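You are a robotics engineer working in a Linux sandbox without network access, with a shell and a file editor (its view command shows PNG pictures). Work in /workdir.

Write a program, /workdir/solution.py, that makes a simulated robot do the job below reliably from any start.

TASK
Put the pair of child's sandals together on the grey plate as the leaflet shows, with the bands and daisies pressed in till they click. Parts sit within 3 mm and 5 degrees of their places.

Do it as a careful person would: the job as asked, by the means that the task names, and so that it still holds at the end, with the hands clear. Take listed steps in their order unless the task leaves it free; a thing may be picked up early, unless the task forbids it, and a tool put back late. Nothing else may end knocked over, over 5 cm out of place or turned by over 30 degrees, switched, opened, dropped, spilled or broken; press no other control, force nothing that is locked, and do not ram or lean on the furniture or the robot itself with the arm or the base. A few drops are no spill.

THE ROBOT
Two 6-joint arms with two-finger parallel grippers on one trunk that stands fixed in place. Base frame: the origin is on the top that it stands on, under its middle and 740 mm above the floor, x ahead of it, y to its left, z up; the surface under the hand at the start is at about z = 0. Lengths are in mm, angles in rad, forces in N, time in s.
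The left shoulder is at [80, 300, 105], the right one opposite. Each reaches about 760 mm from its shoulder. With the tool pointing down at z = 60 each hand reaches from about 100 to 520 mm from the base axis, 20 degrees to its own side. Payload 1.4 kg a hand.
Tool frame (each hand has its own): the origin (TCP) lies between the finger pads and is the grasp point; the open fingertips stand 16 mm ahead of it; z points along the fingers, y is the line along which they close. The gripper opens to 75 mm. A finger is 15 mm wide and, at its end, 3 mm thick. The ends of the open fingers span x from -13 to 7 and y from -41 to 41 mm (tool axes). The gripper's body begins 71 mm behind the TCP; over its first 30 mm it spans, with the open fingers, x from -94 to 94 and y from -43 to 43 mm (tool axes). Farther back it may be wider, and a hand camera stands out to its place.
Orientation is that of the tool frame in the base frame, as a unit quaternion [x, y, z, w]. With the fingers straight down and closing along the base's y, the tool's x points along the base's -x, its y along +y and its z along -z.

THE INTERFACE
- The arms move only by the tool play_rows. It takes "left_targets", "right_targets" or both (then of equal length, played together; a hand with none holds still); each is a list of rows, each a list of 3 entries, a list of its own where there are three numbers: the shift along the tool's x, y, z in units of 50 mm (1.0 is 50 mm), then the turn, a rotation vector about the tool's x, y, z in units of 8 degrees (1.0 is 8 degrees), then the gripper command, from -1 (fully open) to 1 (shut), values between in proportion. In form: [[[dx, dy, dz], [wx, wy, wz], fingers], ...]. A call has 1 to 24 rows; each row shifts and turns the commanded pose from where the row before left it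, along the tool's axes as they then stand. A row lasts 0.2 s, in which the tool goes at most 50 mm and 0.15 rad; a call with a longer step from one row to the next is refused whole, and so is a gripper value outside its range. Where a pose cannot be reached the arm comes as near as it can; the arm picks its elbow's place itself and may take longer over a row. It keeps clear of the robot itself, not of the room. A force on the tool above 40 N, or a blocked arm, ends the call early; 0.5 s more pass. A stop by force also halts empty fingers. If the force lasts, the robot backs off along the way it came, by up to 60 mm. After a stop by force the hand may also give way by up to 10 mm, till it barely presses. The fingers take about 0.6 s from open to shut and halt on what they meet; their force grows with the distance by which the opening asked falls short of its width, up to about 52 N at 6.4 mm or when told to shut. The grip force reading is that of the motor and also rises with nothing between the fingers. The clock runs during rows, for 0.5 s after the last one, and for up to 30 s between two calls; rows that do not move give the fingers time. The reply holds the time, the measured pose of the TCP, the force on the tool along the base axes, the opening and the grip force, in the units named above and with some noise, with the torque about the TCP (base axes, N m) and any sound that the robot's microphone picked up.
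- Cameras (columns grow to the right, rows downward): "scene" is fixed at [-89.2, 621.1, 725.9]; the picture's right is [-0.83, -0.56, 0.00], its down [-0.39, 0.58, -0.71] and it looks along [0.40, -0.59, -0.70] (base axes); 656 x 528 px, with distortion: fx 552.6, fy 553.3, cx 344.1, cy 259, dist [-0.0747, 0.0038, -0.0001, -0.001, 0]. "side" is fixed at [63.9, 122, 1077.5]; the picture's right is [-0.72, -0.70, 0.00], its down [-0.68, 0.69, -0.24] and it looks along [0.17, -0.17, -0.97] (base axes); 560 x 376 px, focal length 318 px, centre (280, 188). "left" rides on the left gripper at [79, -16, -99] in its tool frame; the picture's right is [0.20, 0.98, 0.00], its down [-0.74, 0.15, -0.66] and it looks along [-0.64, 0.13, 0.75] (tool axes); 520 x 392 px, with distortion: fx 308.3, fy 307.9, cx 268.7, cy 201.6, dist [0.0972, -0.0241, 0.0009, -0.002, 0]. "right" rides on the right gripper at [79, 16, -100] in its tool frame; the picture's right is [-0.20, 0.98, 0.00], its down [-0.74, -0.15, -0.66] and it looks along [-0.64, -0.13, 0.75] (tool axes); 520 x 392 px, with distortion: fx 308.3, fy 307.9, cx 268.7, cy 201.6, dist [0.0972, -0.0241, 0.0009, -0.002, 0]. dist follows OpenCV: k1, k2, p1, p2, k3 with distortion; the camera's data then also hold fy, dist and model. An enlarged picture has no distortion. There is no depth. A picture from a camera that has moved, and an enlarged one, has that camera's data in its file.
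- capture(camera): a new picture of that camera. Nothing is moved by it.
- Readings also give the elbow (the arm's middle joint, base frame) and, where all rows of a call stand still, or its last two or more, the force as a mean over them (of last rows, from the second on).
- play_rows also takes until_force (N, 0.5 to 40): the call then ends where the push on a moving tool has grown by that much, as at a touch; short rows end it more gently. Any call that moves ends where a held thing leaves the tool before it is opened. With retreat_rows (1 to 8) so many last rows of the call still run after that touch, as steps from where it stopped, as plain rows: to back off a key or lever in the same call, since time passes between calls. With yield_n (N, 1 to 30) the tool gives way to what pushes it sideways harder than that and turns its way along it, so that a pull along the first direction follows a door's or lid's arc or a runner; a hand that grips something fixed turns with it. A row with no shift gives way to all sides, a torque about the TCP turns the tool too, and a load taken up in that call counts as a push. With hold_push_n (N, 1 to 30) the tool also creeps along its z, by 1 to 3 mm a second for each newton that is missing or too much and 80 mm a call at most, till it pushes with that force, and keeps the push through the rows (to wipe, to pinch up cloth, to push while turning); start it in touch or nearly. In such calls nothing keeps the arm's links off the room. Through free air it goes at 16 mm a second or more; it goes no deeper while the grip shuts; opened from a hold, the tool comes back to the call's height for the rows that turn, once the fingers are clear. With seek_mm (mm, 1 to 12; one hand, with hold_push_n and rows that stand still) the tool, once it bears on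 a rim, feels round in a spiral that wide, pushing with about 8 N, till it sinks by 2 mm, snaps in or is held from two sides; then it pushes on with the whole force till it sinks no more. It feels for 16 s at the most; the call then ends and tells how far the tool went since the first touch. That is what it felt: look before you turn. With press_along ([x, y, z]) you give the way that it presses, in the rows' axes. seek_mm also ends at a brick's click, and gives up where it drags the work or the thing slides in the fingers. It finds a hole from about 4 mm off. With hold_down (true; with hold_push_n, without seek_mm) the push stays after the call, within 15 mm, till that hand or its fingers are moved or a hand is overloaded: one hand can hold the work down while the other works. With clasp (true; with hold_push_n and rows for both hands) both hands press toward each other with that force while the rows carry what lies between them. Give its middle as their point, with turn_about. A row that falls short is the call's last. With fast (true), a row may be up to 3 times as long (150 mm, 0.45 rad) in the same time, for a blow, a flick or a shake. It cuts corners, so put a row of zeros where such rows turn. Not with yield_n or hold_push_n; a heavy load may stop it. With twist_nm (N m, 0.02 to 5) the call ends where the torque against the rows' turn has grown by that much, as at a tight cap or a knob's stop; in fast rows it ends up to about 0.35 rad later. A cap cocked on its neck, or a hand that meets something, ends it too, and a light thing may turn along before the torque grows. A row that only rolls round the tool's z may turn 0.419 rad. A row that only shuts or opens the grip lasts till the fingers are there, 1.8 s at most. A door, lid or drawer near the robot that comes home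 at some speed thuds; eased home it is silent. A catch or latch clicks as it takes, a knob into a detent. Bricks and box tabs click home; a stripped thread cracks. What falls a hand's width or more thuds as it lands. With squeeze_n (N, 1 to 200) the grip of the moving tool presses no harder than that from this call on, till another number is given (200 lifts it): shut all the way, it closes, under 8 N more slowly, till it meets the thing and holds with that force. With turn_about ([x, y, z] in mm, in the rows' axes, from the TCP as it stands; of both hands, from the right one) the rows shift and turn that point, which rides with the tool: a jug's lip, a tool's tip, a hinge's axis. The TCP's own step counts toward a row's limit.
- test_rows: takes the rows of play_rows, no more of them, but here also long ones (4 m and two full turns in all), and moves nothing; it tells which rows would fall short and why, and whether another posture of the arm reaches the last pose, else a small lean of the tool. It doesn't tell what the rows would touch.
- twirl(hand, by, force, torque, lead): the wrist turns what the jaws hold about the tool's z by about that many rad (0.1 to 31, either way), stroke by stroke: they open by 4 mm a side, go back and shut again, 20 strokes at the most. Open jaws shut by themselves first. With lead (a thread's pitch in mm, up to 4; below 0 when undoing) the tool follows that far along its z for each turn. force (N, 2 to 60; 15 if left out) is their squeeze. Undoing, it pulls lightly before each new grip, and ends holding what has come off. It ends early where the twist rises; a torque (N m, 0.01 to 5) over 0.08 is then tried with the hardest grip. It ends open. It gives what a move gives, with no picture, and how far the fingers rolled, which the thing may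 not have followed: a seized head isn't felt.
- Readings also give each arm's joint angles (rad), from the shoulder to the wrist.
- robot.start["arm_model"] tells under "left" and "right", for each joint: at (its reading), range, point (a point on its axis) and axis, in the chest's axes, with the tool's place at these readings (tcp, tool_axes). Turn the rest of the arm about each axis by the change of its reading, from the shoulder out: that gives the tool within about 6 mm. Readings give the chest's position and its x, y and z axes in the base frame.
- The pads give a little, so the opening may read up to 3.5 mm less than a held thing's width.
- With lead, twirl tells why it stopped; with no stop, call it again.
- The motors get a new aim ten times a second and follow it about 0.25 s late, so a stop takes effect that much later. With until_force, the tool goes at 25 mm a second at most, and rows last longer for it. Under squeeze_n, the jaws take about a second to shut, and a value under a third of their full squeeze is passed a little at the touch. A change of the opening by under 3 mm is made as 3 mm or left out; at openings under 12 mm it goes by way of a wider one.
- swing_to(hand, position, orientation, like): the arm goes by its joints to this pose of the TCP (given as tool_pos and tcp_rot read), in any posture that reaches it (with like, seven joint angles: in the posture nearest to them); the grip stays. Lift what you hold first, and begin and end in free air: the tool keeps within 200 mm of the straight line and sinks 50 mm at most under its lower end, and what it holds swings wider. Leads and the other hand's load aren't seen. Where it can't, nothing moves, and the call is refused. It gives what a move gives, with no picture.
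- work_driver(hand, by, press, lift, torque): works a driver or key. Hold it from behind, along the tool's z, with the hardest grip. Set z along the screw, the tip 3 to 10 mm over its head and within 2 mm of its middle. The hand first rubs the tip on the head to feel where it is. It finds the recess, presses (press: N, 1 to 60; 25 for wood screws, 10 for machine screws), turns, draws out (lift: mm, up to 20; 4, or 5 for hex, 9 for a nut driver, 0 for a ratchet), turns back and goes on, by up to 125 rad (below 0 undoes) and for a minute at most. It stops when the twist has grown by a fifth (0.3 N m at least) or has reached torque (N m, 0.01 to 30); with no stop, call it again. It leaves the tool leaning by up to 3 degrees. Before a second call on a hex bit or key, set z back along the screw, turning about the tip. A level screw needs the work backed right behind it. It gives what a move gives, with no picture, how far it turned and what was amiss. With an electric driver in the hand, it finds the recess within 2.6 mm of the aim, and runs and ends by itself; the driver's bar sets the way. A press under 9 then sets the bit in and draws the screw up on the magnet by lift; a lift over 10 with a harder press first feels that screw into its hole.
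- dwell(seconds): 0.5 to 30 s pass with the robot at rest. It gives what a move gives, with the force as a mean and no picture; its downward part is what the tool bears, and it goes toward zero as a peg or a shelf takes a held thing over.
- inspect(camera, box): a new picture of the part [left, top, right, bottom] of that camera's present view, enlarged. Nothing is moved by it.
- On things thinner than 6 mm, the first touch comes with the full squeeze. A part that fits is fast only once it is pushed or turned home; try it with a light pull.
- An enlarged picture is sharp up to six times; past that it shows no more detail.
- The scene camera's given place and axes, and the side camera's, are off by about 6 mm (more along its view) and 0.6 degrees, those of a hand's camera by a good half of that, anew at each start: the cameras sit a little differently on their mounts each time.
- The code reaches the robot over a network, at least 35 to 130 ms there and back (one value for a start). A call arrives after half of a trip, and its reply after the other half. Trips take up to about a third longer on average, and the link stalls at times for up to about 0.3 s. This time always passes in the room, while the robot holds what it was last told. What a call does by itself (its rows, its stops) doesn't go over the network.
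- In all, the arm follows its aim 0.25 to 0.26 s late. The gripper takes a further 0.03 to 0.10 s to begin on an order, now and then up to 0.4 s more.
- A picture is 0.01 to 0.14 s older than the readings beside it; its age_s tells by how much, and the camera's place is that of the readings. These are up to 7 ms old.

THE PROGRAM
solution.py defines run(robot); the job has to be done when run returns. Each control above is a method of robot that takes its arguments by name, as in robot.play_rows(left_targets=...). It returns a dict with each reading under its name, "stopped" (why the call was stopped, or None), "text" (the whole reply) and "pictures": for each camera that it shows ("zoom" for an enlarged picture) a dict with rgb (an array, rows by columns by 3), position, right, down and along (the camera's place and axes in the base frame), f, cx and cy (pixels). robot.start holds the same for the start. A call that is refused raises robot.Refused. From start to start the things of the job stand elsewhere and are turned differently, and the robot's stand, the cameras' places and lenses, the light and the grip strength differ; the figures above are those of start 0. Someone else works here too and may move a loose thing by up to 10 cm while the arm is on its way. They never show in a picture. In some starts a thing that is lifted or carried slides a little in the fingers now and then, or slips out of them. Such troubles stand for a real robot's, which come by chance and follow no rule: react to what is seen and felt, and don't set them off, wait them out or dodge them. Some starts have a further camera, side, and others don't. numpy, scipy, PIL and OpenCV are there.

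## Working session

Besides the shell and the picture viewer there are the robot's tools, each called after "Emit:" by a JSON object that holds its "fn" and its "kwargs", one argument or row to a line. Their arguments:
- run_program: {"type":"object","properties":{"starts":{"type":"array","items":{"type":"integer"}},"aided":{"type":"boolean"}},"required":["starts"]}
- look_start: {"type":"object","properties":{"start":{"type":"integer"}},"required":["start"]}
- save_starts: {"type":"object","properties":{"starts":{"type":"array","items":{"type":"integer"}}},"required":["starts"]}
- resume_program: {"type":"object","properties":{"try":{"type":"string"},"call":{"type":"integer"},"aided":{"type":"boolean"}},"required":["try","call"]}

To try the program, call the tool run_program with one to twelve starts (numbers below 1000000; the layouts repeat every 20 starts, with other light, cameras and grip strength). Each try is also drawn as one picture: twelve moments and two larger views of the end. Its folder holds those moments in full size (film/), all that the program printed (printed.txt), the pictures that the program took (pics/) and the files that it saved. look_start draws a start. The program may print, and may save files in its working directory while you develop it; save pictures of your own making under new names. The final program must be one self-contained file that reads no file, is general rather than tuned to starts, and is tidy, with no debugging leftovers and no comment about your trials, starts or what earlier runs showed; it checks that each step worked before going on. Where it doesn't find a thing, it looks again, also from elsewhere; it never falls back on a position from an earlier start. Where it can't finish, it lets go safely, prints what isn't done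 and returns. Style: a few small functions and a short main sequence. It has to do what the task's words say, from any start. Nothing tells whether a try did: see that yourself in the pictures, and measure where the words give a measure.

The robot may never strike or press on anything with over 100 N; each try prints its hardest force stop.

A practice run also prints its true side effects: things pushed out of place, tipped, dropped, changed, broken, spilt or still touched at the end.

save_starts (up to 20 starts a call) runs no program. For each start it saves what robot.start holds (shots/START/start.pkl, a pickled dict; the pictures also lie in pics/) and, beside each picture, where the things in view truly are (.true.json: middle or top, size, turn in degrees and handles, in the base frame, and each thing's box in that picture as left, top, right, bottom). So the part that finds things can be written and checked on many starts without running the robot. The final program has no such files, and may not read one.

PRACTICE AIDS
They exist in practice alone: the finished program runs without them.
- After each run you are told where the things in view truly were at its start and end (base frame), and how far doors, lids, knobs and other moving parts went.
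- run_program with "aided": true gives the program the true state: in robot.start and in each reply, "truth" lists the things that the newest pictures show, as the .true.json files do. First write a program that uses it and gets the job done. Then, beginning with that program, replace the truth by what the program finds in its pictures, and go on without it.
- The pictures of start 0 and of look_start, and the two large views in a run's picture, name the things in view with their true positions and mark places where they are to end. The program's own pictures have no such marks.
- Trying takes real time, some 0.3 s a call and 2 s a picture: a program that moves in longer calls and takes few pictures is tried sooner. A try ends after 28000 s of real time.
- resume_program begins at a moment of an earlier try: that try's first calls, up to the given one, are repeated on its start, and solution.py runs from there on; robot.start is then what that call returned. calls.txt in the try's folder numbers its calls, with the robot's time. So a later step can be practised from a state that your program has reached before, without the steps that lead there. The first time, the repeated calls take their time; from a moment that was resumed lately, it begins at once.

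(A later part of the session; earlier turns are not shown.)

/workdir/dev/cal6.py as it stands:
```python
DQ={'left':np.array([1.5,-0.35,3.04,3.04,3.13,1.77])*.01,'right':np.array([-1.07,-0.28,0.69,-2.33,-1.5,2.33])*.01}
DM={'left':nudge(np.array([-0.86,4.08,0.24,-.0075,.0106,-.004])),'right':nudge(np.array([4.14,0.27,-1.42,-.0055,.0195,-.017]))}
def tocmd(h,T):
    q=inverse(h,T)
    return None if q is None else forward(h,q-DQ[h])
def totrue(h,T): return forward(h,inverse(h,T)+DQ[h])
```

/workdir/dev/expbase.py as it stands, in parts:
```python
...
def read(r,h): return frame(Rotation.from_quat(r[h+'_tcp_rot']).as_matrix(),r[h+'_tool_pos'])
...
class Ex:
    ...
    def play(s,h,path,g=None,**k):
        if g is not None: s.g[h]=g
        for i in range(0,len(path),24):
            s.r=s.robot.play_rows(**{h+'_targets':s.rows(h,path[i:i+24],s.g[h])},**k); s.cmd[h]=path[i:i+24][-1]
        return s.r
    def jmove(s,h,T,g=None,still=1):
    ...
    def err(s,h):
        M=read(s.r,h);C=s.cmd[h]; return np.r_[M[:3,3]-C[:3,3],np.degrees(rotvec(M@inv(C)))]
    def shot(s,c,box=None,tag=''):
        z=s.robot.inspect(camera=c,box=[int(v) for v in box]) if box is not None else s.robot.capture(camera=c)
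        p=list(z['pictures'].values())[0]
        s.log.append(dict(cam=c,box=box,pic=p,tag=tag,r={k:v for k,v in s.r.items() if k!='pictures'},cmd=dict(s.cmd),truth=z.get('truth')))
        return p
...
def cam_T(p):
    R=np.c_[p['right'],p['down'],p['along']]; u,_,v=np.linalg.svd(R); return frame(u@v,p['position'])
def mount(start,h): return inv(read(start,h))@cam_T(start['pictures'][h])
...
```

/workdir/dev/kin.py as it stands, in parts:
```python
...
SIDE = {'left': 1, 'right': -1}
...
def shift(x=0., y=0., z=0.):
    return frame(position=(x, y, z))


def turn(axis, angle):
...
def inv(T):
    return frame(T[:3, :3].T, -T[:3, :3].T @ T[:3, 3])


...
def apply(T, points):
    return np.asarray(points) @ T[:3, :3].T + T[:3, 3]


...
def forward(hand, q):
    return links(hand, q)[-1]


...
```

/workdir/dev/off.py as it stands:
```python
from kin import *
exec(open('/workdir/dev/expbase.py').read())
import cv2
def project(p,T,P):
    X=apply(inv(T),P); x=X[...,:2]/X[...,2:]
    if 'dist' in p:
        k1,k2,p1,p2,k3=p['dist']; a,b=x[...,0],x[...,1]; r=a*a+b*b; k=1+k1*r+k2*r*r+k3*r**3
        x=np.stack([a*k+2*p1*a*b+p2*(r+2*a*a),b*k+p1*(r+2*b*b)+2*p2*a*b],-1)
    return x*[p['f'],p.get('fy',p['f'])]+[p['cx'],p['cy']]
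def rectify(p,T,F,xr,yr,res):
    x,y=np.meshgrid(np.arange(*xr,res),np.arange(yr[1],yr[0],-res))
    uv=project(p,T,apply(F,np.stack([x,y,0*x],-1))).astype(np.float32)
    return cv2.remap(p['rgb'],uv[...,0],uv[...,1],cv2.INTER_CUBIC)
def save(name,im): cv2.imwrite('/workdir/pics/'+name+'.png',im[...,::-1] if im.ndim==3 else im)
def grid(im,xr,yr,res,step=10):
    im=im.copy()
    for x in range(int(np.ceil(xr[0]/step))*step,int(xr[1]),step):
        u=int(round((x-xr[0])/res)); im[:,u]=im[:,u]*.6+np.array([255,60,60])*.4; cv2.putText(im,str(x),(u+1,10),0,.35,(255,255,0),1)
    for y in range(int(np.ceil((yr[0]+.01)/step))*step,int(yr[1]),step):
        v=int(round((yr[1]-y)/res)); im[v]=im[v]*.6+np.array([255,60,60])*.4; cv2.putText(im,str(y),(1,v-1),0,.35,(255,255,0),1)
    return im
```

View /workdir/pics/m.png

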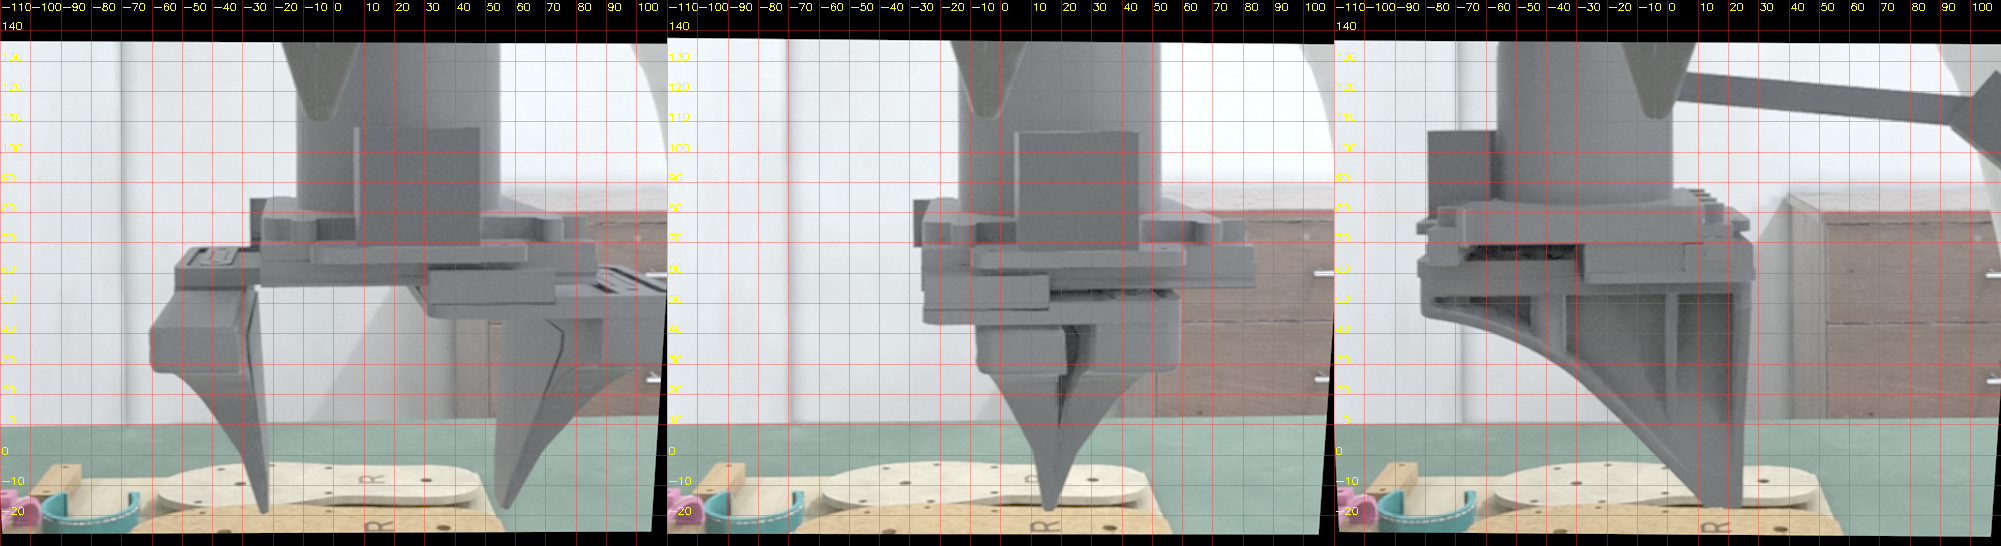

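```bash
cd /workdir/dev; cat > t6.py <<'E'
from off import *
L=[l for l in pickle.load(open('/workdir/runs/006_start6/log.pkl','rb')) if l['tag']=='sole']
obs=pickle.load(open('obs.pkl','rb'));Hh,O,C=pickle.load(open('ba.pkl','rb'))
I=obs[:,0].astype(int)
out=[]
for F in (O['left'][0],O['left'][1],O['left'][1]@shift(0,-100,-7)):
    S=[]
    for i,l in enumerate(L):
        if l['cam']!='left' or (I==i).sum()<6: continue
        im=rectify(l['pic'],C[i],F,(-120,120),(-50,50),.2).astype(np.float32)
        bad=cv2.dilate(((im.max(2)<85)).astype(np.uint8),np.ones((3,3)));bad=cv2.dilate(cv2.erode(bad,np.ones((51,51))),np.ones((91,91)))>0
        im[bad|(im.max(2)==0)]=np.nan;S.append(im)
    m=np.nan_to_num(np.nanmedian(S,0)).astype(np.uint8);out.append(m)
pickle.dump(out,open('soles.pkl','wb'))
save('m',np.vstack([grid(m,(-120,120),(-50,50),.2) for m in out]))
E
python3 t6.py 2>/dev/null
```

```text
(no output)
```

View /workdir/pics/m.png

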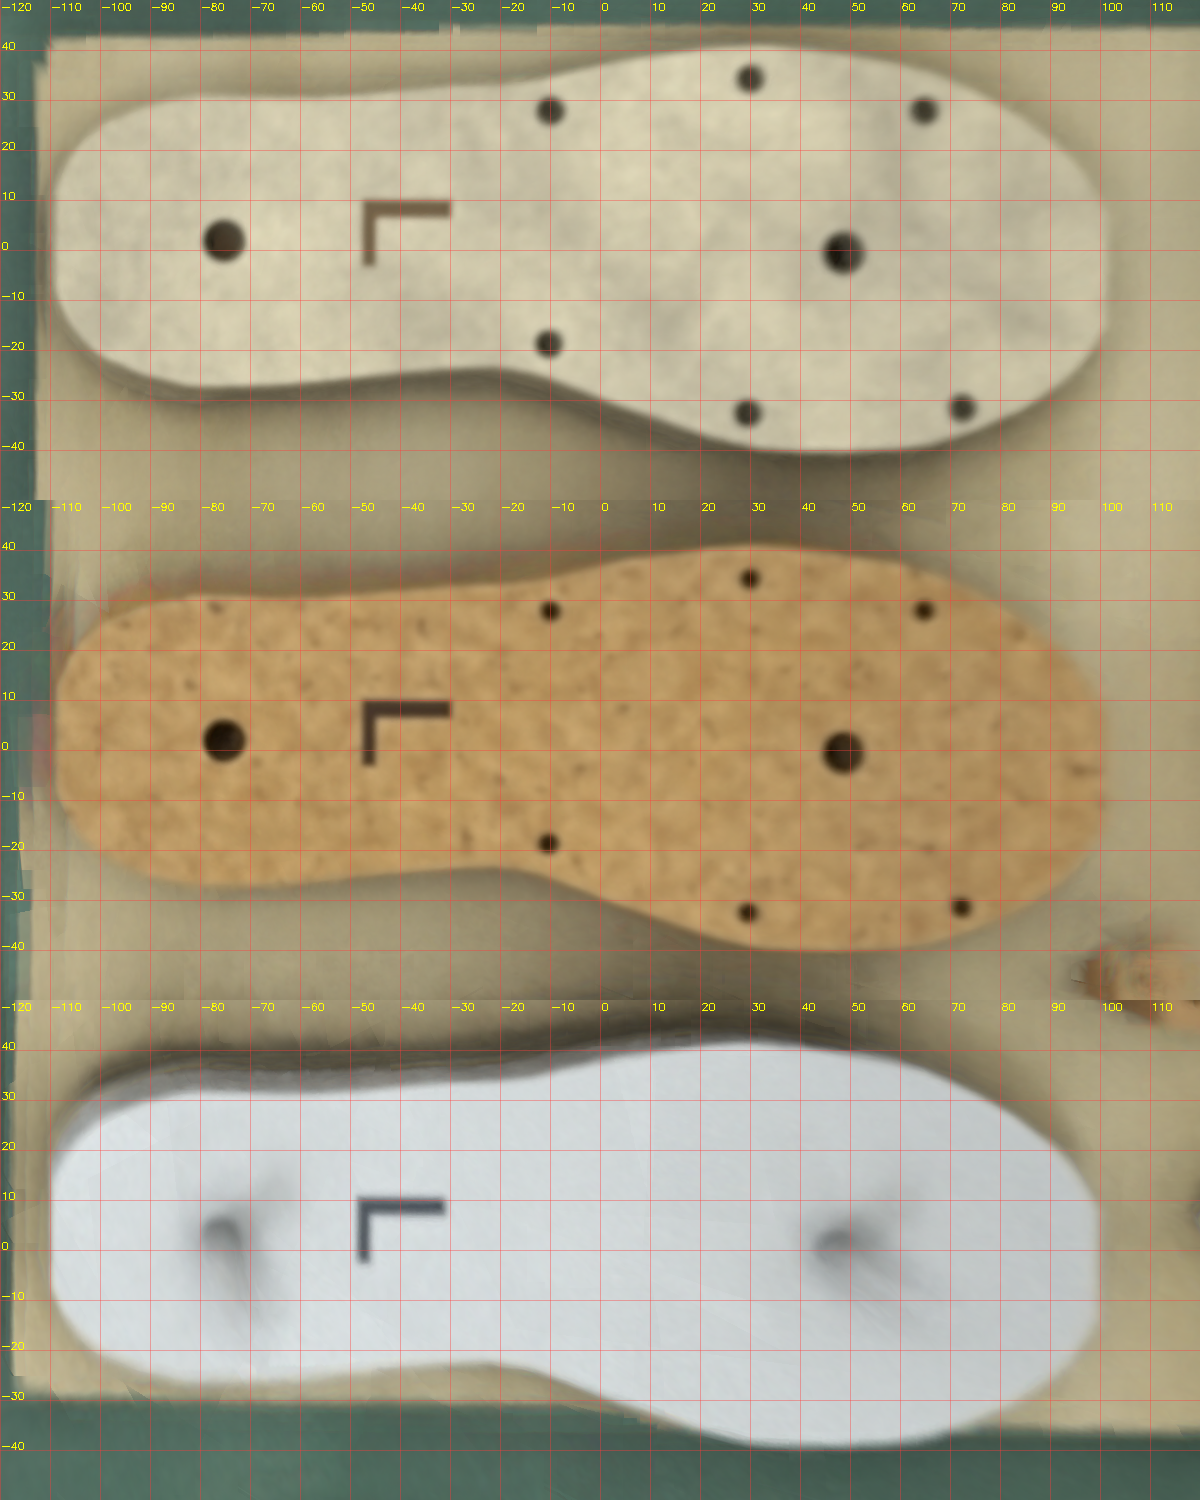

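```bash
cd /workdir/dev; cat > t7.py <<'E'
from off import *
exec(open('cal6.py').read())
L=pickle.load(open('/workdir/runs/007_start6/log.pkl','rb'))
def cam(l):
    h=l['cam'];T=cam_T(l['pic']);R=read(l['r'],h);return totrue(h,R)@inv(R)@T@DM[h]
out=[]
for tag,h,k,F in (('middle','left',1,shift(574,303,16)@turn('z',np.radians(-27))),('middle','left',2,shift(574,303,16)@turn('z',np.radians(-27))),('instep','right',2,shift(468,-355,24)@turn('z',np.radians(90)))):
    l=[l for l in L if l['tag']==tag and l['cam']==h][k]
    out.append(grid(rectify(l['pic'],cam(l),F,(-45,45),(-45,45),.14),(-45,45),(-45,45),.14,5))
save('m',np.hstack(out))
# outline
from scipy.ndimage import map_coordinates, gaussian_filter
S=pickle.load(open('soles.pkl','rb'))
im=gaussian_filter(S[0].astype(float).mean(2),1.5)
m=(S[2].min(2)>170).astype(np.uint8);m=cv2.morphologyEx(m,cv2.MORPH_CLOSE,np.ones((9,9)))
c=max(cv2.findContours(m,cv2.RETR_EXTERNAL,cv2.CHAIN_APPROX_NONE)[0],key=len)[:,0].astype(float)
P=np.c_[-120+c[:,0]*.2+1.2,50-c[:,1]*.2-.8][::5]
for it in range(3):
    Q=gaussian_filter(P,(2,0),mode='wrap');t=np.roll(Q,-1,0)-np.roll(Q,1,0);n=np.c_[t[:,1],-t[:,0]];n/=np.linalg.norm(n,axis=1)[:,None]
    n*=np.sign((n*Q).sum());r=np.arange(-1.6,1.61,.05);X=Q[:,None]+n[:,None]*r[None,:,None]
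    g=-np.gradient(map_coordinates(im,[(50-X[...,1])/.2,(X[...,0]+120)/.2],order=3),axis=1);w=np.maximum(g-.7*g.max(1,keepdims=True),0)
    P=Q+n*((w*r).sum(1)/w.sum(1))[:,None]
print(P.min(0),P.max(0),P.max(0)-P.min(0))
pickle.dump(P,open('outline.pkl','wb'))
A=cv2.approxPolyDP(P.astype(np.float32),.15,True)[:,0];print(len(A),A.round(1).tolist())
E
python3 t7.py
```

```text
[-109.82  -40.36] [101.43  41.04] [211.25  81.4 ]
75 [[101.30000305175781, 7.199999809265137], [99.9000015258789, 9.199999809265137], [99.19999694824219, 11.399999618530273], [96.5999984741211, 15.600000381469727], [92.0999984741211, 20.299999237060547], [84.0999984741211, 26.700000762939453], [80.80000305175781, 28.299999237060547], [74.9000015258789, 31.799999237060547], [66.80000305175781, 35.29999923706055], [57.599998474121094, 37.70000076293945], [46.5, 39.5], [31.700000762939453, 41.0], [23.100000381469727, 40.5], [10.100000381469727, 38.900001525878906], [0.10000000149011612, 37.099998474121094], [-11.800000190734863, 34.20000076293945], [-19.799999237060547, 33.099998474121094], [-29.799999237060547, 32.900001525878906], [-47.79999923706055, 31.100000381469727], [-55.79999923706055, 30.600000381469727], [-69.80000305175781, 30.5], [-75.80000305175781, 30.899999618530273], [-80.80000305175781, 30.700000762939453], [-86.80000305175781, 29.799999237060547], [-90.80000305175781, 28.700000762939453], [-97.80000305175781, 26.0], [-99.80000305175781, 25.0], [-100.5, 24.100000381469727], [-103.4000015258789, 22.0], [-106.19999694824219, 18.299999237060547], [-108.80000305175781, 12.5], [-109.0, 11.5], [-108.9000015258789, 9.399999618530273], [-109.0999984741211, 5.400000095367432], [-109.5, 4.400000095367432], [-109.80000305175781, 2.4000000953674316], [-109.4000015258789, 1.399999976158142], [-109.19999694824219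, -1.600000023841858], [-109.4000015258789, -3.5999999046325684], [-108.69999694824219, -8.800000190734863], [-107.0, -12.899999618530273], [-105.80000305175781, -15.0], [-103.5999984741211, -17.799999237060547], [-101.9000015258789, -19.5], [-100.0, -21.0], [-92.9000015258789, -24.299999237060547], [-89.9000015258789, -25.200000762939453], [-81.80000305175781, -27.100000381469727], [-71.80000305175781, -27.200000762939453], [-62.79999923706055, -26.799999237060547], [-31.799999237060547, -23.799999237060547], [-20.799999237060547, -23.399999618530273], [-12.800000190734863, -24.799999237060547], [-7.900000095367432, -26.5], [5.0, -31.600000381469727], [10.100000381469727, -33.099998474121094], [19.0, -36.400001525878906], [30.0, -39.400001525878906], [38.20000076293945, -40.20000076293945], [50.29999923706055, -40.29999923706055], [58.29999923706055, -39.900001525878906], [66.5, -38.70000076293945], [73.5999984741211, -36.5], [84.69999694824219, -31.700000762939453], [91.4000015258789, -26.899999618530273], [96.0999984741211, -22.799999237060547], [97.5999984741211, -20.899999618530273], [101.0, -14.600000381469727], [101.19999694824219, -12.399999618530273], [101.0, -9.199999809265137], [101.19999694824219, -7.199999809265137], [101.0, -5.199999809265137], [101.4000015258789, -2.200000047683716], [101.19999694824219, 0.800000011920929], [101.0999984741211, 6.0]]
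```

View /workdir/pics/m.png

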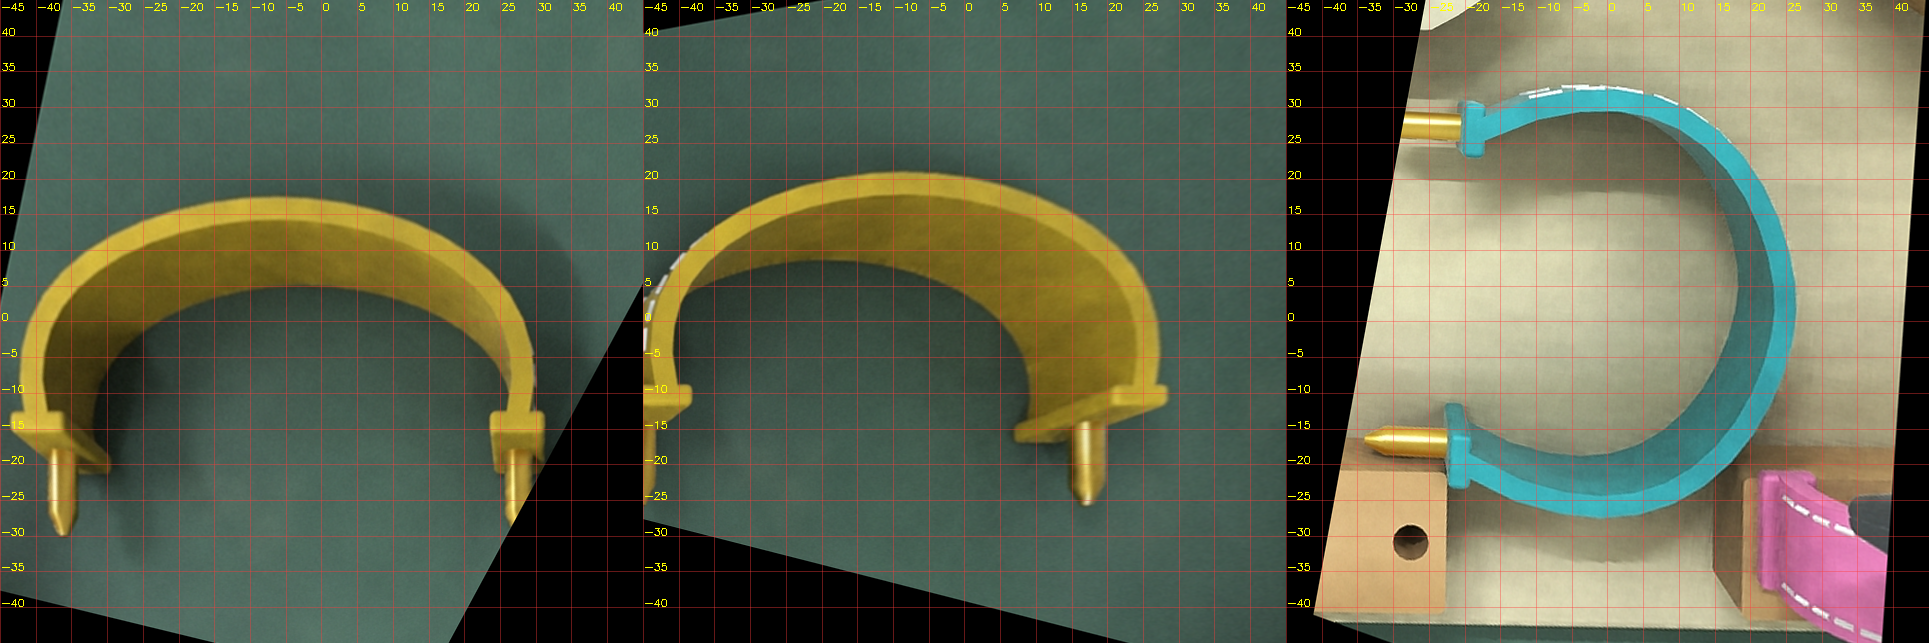

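```bash
cd /workdir/dev; cat > t8.py <<'E'
from off import *
out=[]
for s in (0,2,8,9,13,18,19,15):
    d=pickle.load(open(f'/workdir/shots/{s}/start.pkl','rb'))
    c=max(('scene','side'),key=lambda c:d['pictures'][c]['f']/np.linalg.norm(d['pictures'][c]['position']-[400,0,0]))
    p=d['pictures'][c]
    im=grid(rectify(p,cam_T(p),np.eye(4),(0,900),(-650,800),2.),(0,900),(-650,800),2.,100)
    out.append(im)
save('m',np.vstack([np.hstack(out[:4]),np.hstack(out[4:])]))
E
python3 t8.py
```

```text
(no output)
```

View /workdir/pics/m.png

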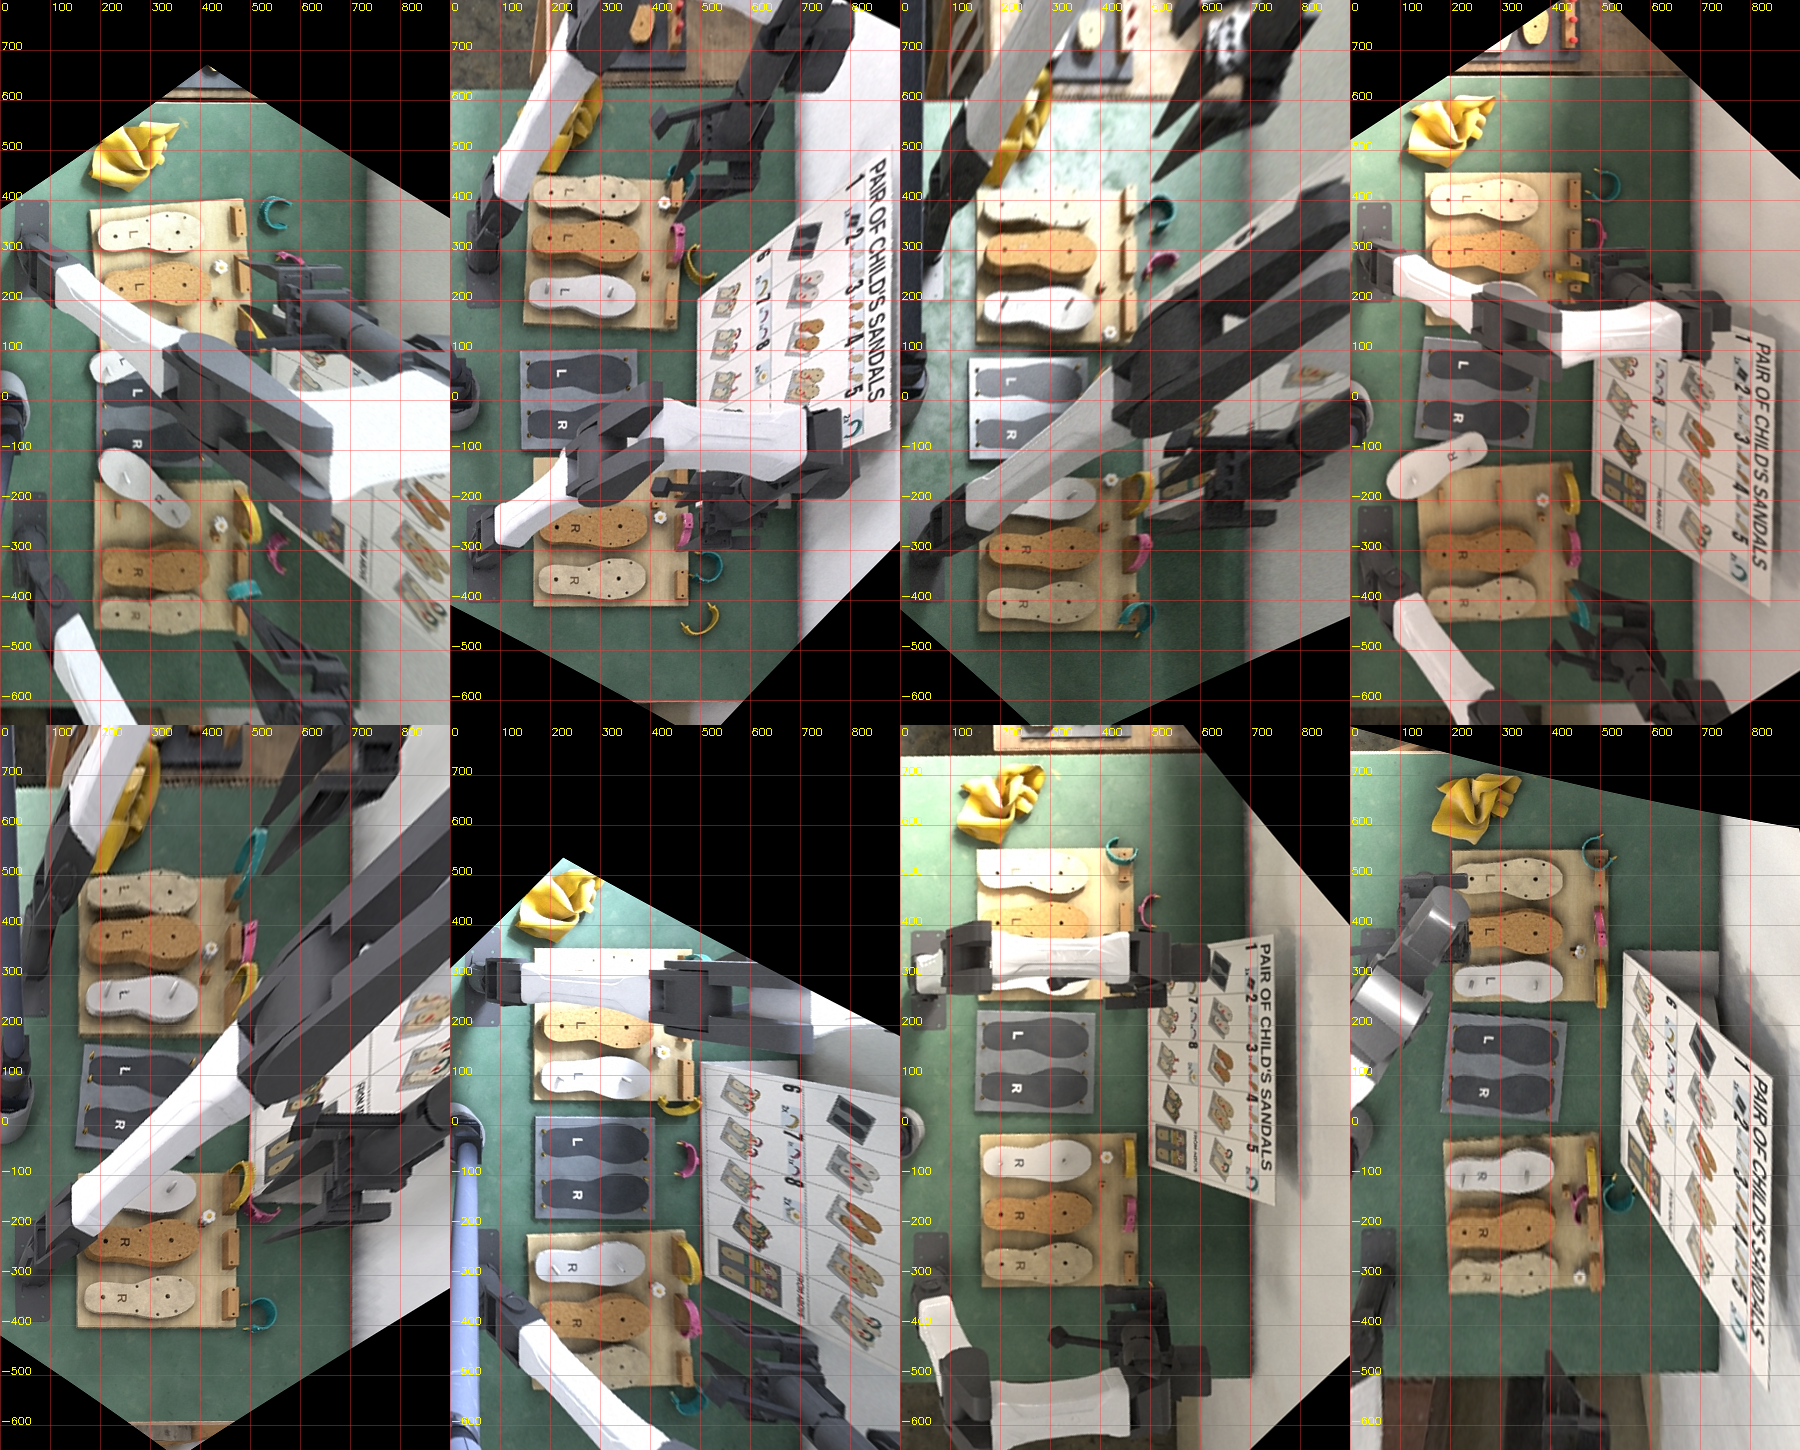

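```bash
cd /workdir/dev; cat > t9.py <<'E'
from off import *
st=pickle.load(open('/workdir/shots/6/start.pkl','rb'));M=mount(st,'left');p=st['pictures']['left']
rng=np.random.default_rng(0)
G=np.array([[0,0,16],[110,0,-100]]+[[x,y,z] for x in(-100,20) for y in(-55,55) for z in (-45,-130)])
C=[]
while len(C)<12000:
    q=rng.uniform([-1.3,-1,.6,-.3,.5,-1.9],[1.3,1,2.6,1.43,2.7,1.9]);T=forward('left',q);g=apply(T,G)
    if g[:,2].min()<130 or (g[:,0]>440+.4*g[:,2]).any() or g[:,0].max()>600 or g[:,0].min()<120 or g[:,1].min()<-60: continue
    if (T@M)[2,2]>-.6: continue
    C.append((q,T@M))
def seen(T,P):
    uv=project(p,T,P);X=apply(inv(T),P)
    ok=(X[:,2]>50)&(abs(X[:,0]/X[:,2])<1)&(uv[:,0]>5)&(uv[:,0]<515)&(uv[:,1]>5)&(uv[:,1]<335)&~(uv[:,1]>145+1.5*abs(uv[:,0]-268))
    d=T[:3,3]-P;r=np.linalg.norm(d,axis=1)
    return ok*np.clip(d[:,2]/r,0,.93)**2*np.minimum(1,400/r)
def area(x0,x1,y0,y1): 
    x,y=np.meshgrid(np.linspace(x0,x1,9),np.linspace(y0,y1,9));return np.c_[x.ravel(),y.ravel(),np.full(81,15)]
for name,P in dict(board=area(160,430,160,520),far=area(380,600,250,590),farin=area(380,570,0,330),plate=area(130,450,-160,220),near=area(80,380,0,330),out=area(160,500,330,600)).items():
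    sc=np.array([seen(T,P).mean() for q,T in C])
    for lo,hi in ((-2,-.7),(-.7,.7),(.7,2)):
        i=np.argmax(sc*np.array([lo<q[5]<hi for q,T in C]));q,T=C[i];print(name,sc[i].round(2),(seen(T,P)>0).mean().round(2),q.round(2).tolist(),T[:3,3].round(),T[:3,2],forward('left',q)[:3,3].round())
E
python3 t9.py
```

```text
board 0.54 0.64 [0.42, -0.45, 1.94, 1.42, 2.25, -1.6] [245. 369. 371.] [ 0.3  -0.16 -0.94] [285. 352. 251.]
board 0.42 0.6 [-0.45, -0.44, 1.89, 1.29, 0.99, 0.64] [192. 242. 323.] [ 0.68  0.32 -0.66] [278. 279. 237.]
board 0.59 0.73 [-0.8, -0.42, 2.04, 1.34, 1.01, 1.71] [301. 353. 334.] [-0.11  0.05 -0.99] [290. 357. 208.]
far 0.64 0.86 [-0.07, 0.15, 1.29, 1.16, 2.19, -1.44] [348. 456. 390.] [ 0.69 -0.02 -0.72] [435. 457. 297.]
far 0.53 0.7 [-0.63, 0.25, 1.24, 1.37, 0.85, 0.66] [335. 362. 354.] [ 0.6   0.29 -0.74] [412. 395. 258.]
far 0.67 0.8 [-0.63, 0.34, 1.2, 1.4, 1.02, 1.88] [474. 443. 361.] [-0.16 -0.01 -0.99] [458. 440. 235.]
farin 0.65 0.94 [0.97, -0.18, 1.85, 1.37, 2.47, -1.76] [297. 185. 382.] [ 0.21  0.01 -0.98] [328. 189. 259.]
farin 0.6 0.91 [0.11, 0.1, 1.19, 1.41, 1.03, 0.69] [273. 163. 381.] [ 0.76 -0.03 -0.65] [367. 156. 296.]
farin 0.68 0.89 [-0.08, 0.15, 1.29, 1.17, 0.8, 1.08] [347. 192. 400.] [ 0.67 -0.02 -0.75] [431. 186. 304.]
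plate 0.52 0.64 [1.25, 0.1, 1.48, 1.38, 2.27, -1.63] [283.  66. 377.] [ 0.07 -0.26 -0.96] [297.  34. 255.]
plate 0.44 0.64 [0.27, -0.08, 1.71, 1.41, 0.85, 0.65] [191. 150. 337.] [ 0.47 -0.25 -0.85] [247. 115. 228.]
plate 0.55 0.7 [0.27, -0.14, 1.67, 1.24, 0.94, 1.86] [309.  96. 398.] [ 0.06  0.   -1.  ] [316.  92. 271.]
near 0.47 0.57 [1.11, -0.14, 1.53, 1.4, 1.99, -1.67] [292. 149. 386.] [-0.09 -0.48 -0.87] [285.  90. 274.]
near 0.39 0.49 [0.26, -0.14, 1.98, 1.34, 0.91, 0.7] [176. 152. 291.] [ 0.34 -0.14 -0.93] [216. 131. 172.]
near 0.56 0.69 [-0.14, -0.57, 2.05, 1.37, 0.88, 1.8] [251. 194. 372.] [ 0.02 -0.02 -1.  ] [255. 187. 245.]
out 0.63 0.79 [0.2, -0.26, 1.98, 1.37, 2.25, -1.65] [281. 397. 333.] [ 0.13 -0.06 -0.99] [298. 394. 207.]
out 0.51 0.68 [-0.9, 0.04, 1.64, 1.37, 1.08, 0.69] [276. 391. 302.] [ 0.23  0.44 -0.87] [306. 443. 190.]
out 0.61 0.77 [-1.11, 0.03, 1.35, 1.4, 1.01, 1.59] [316. 505. 420.] [-0.03  0.25 -0.97] [316. 535. 296.]
```

```bash
cd /workdir/dev; cat > e4.py <<'E'
SURVEY=[[-0.8,-0.42,2.04,1.34,1.01,1.71],[-0.63,0.34,1.2,1.4,1.02,1.88],[-0.14,-0.57,2.05,1.37,0.88,1.8],[0.27,-0.14,1.67,1.24,0.94,1.86],
[0.11,0.1,1.19,1.41,1.03,0.69],[0.6,0.6,0.95,1.45,1.5,1.8],[0.75,0.1,1.6,1.4,1.57,0.4],[1.25,0.1,1.48,1.38,2.27,-1.63],[0.97,-0.18,1.85,1.37,2.47,-1.76],[-0.07,0.15,1.29,1.16,2.19,-1.44],[0.2,-0.26,1.98,1.37,2.25,-1.65],[0,-0.2,1.9,1.3,1.57,0]]
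def run(robot):
    e=Ex(robot)
    for h in SIDE: e.jmove(h,forward(h,np.array(SURVEY[-1])),g=1,still=0)
    for h in SIDE:
        for q in SURVEY:
            e.jmove(h,forward(h,np.array(q)),still=1); e.shot(h,tag='survey')
            if e.r['stopped'] or abs(e.err(h)).max()>6: print(q,e.r['stopped'],e.err(h))
    e.shot('left',[180,90,360,226],tag='tip');e.shot('right',[180,90,360,226],tag='tip')
    for h in SIDE:
        e.play(h,[e.cmd[h]]*4,g=-1);e.shot(h,[130,60,390,256],tag='open')
    e.log.append(dict(tag='start',start={k:v for k,v in robot.start.items()}))
    e.save()
E
cat kin.py expbase.py e4.py > ../solution.py
```

```text
(no output)
```

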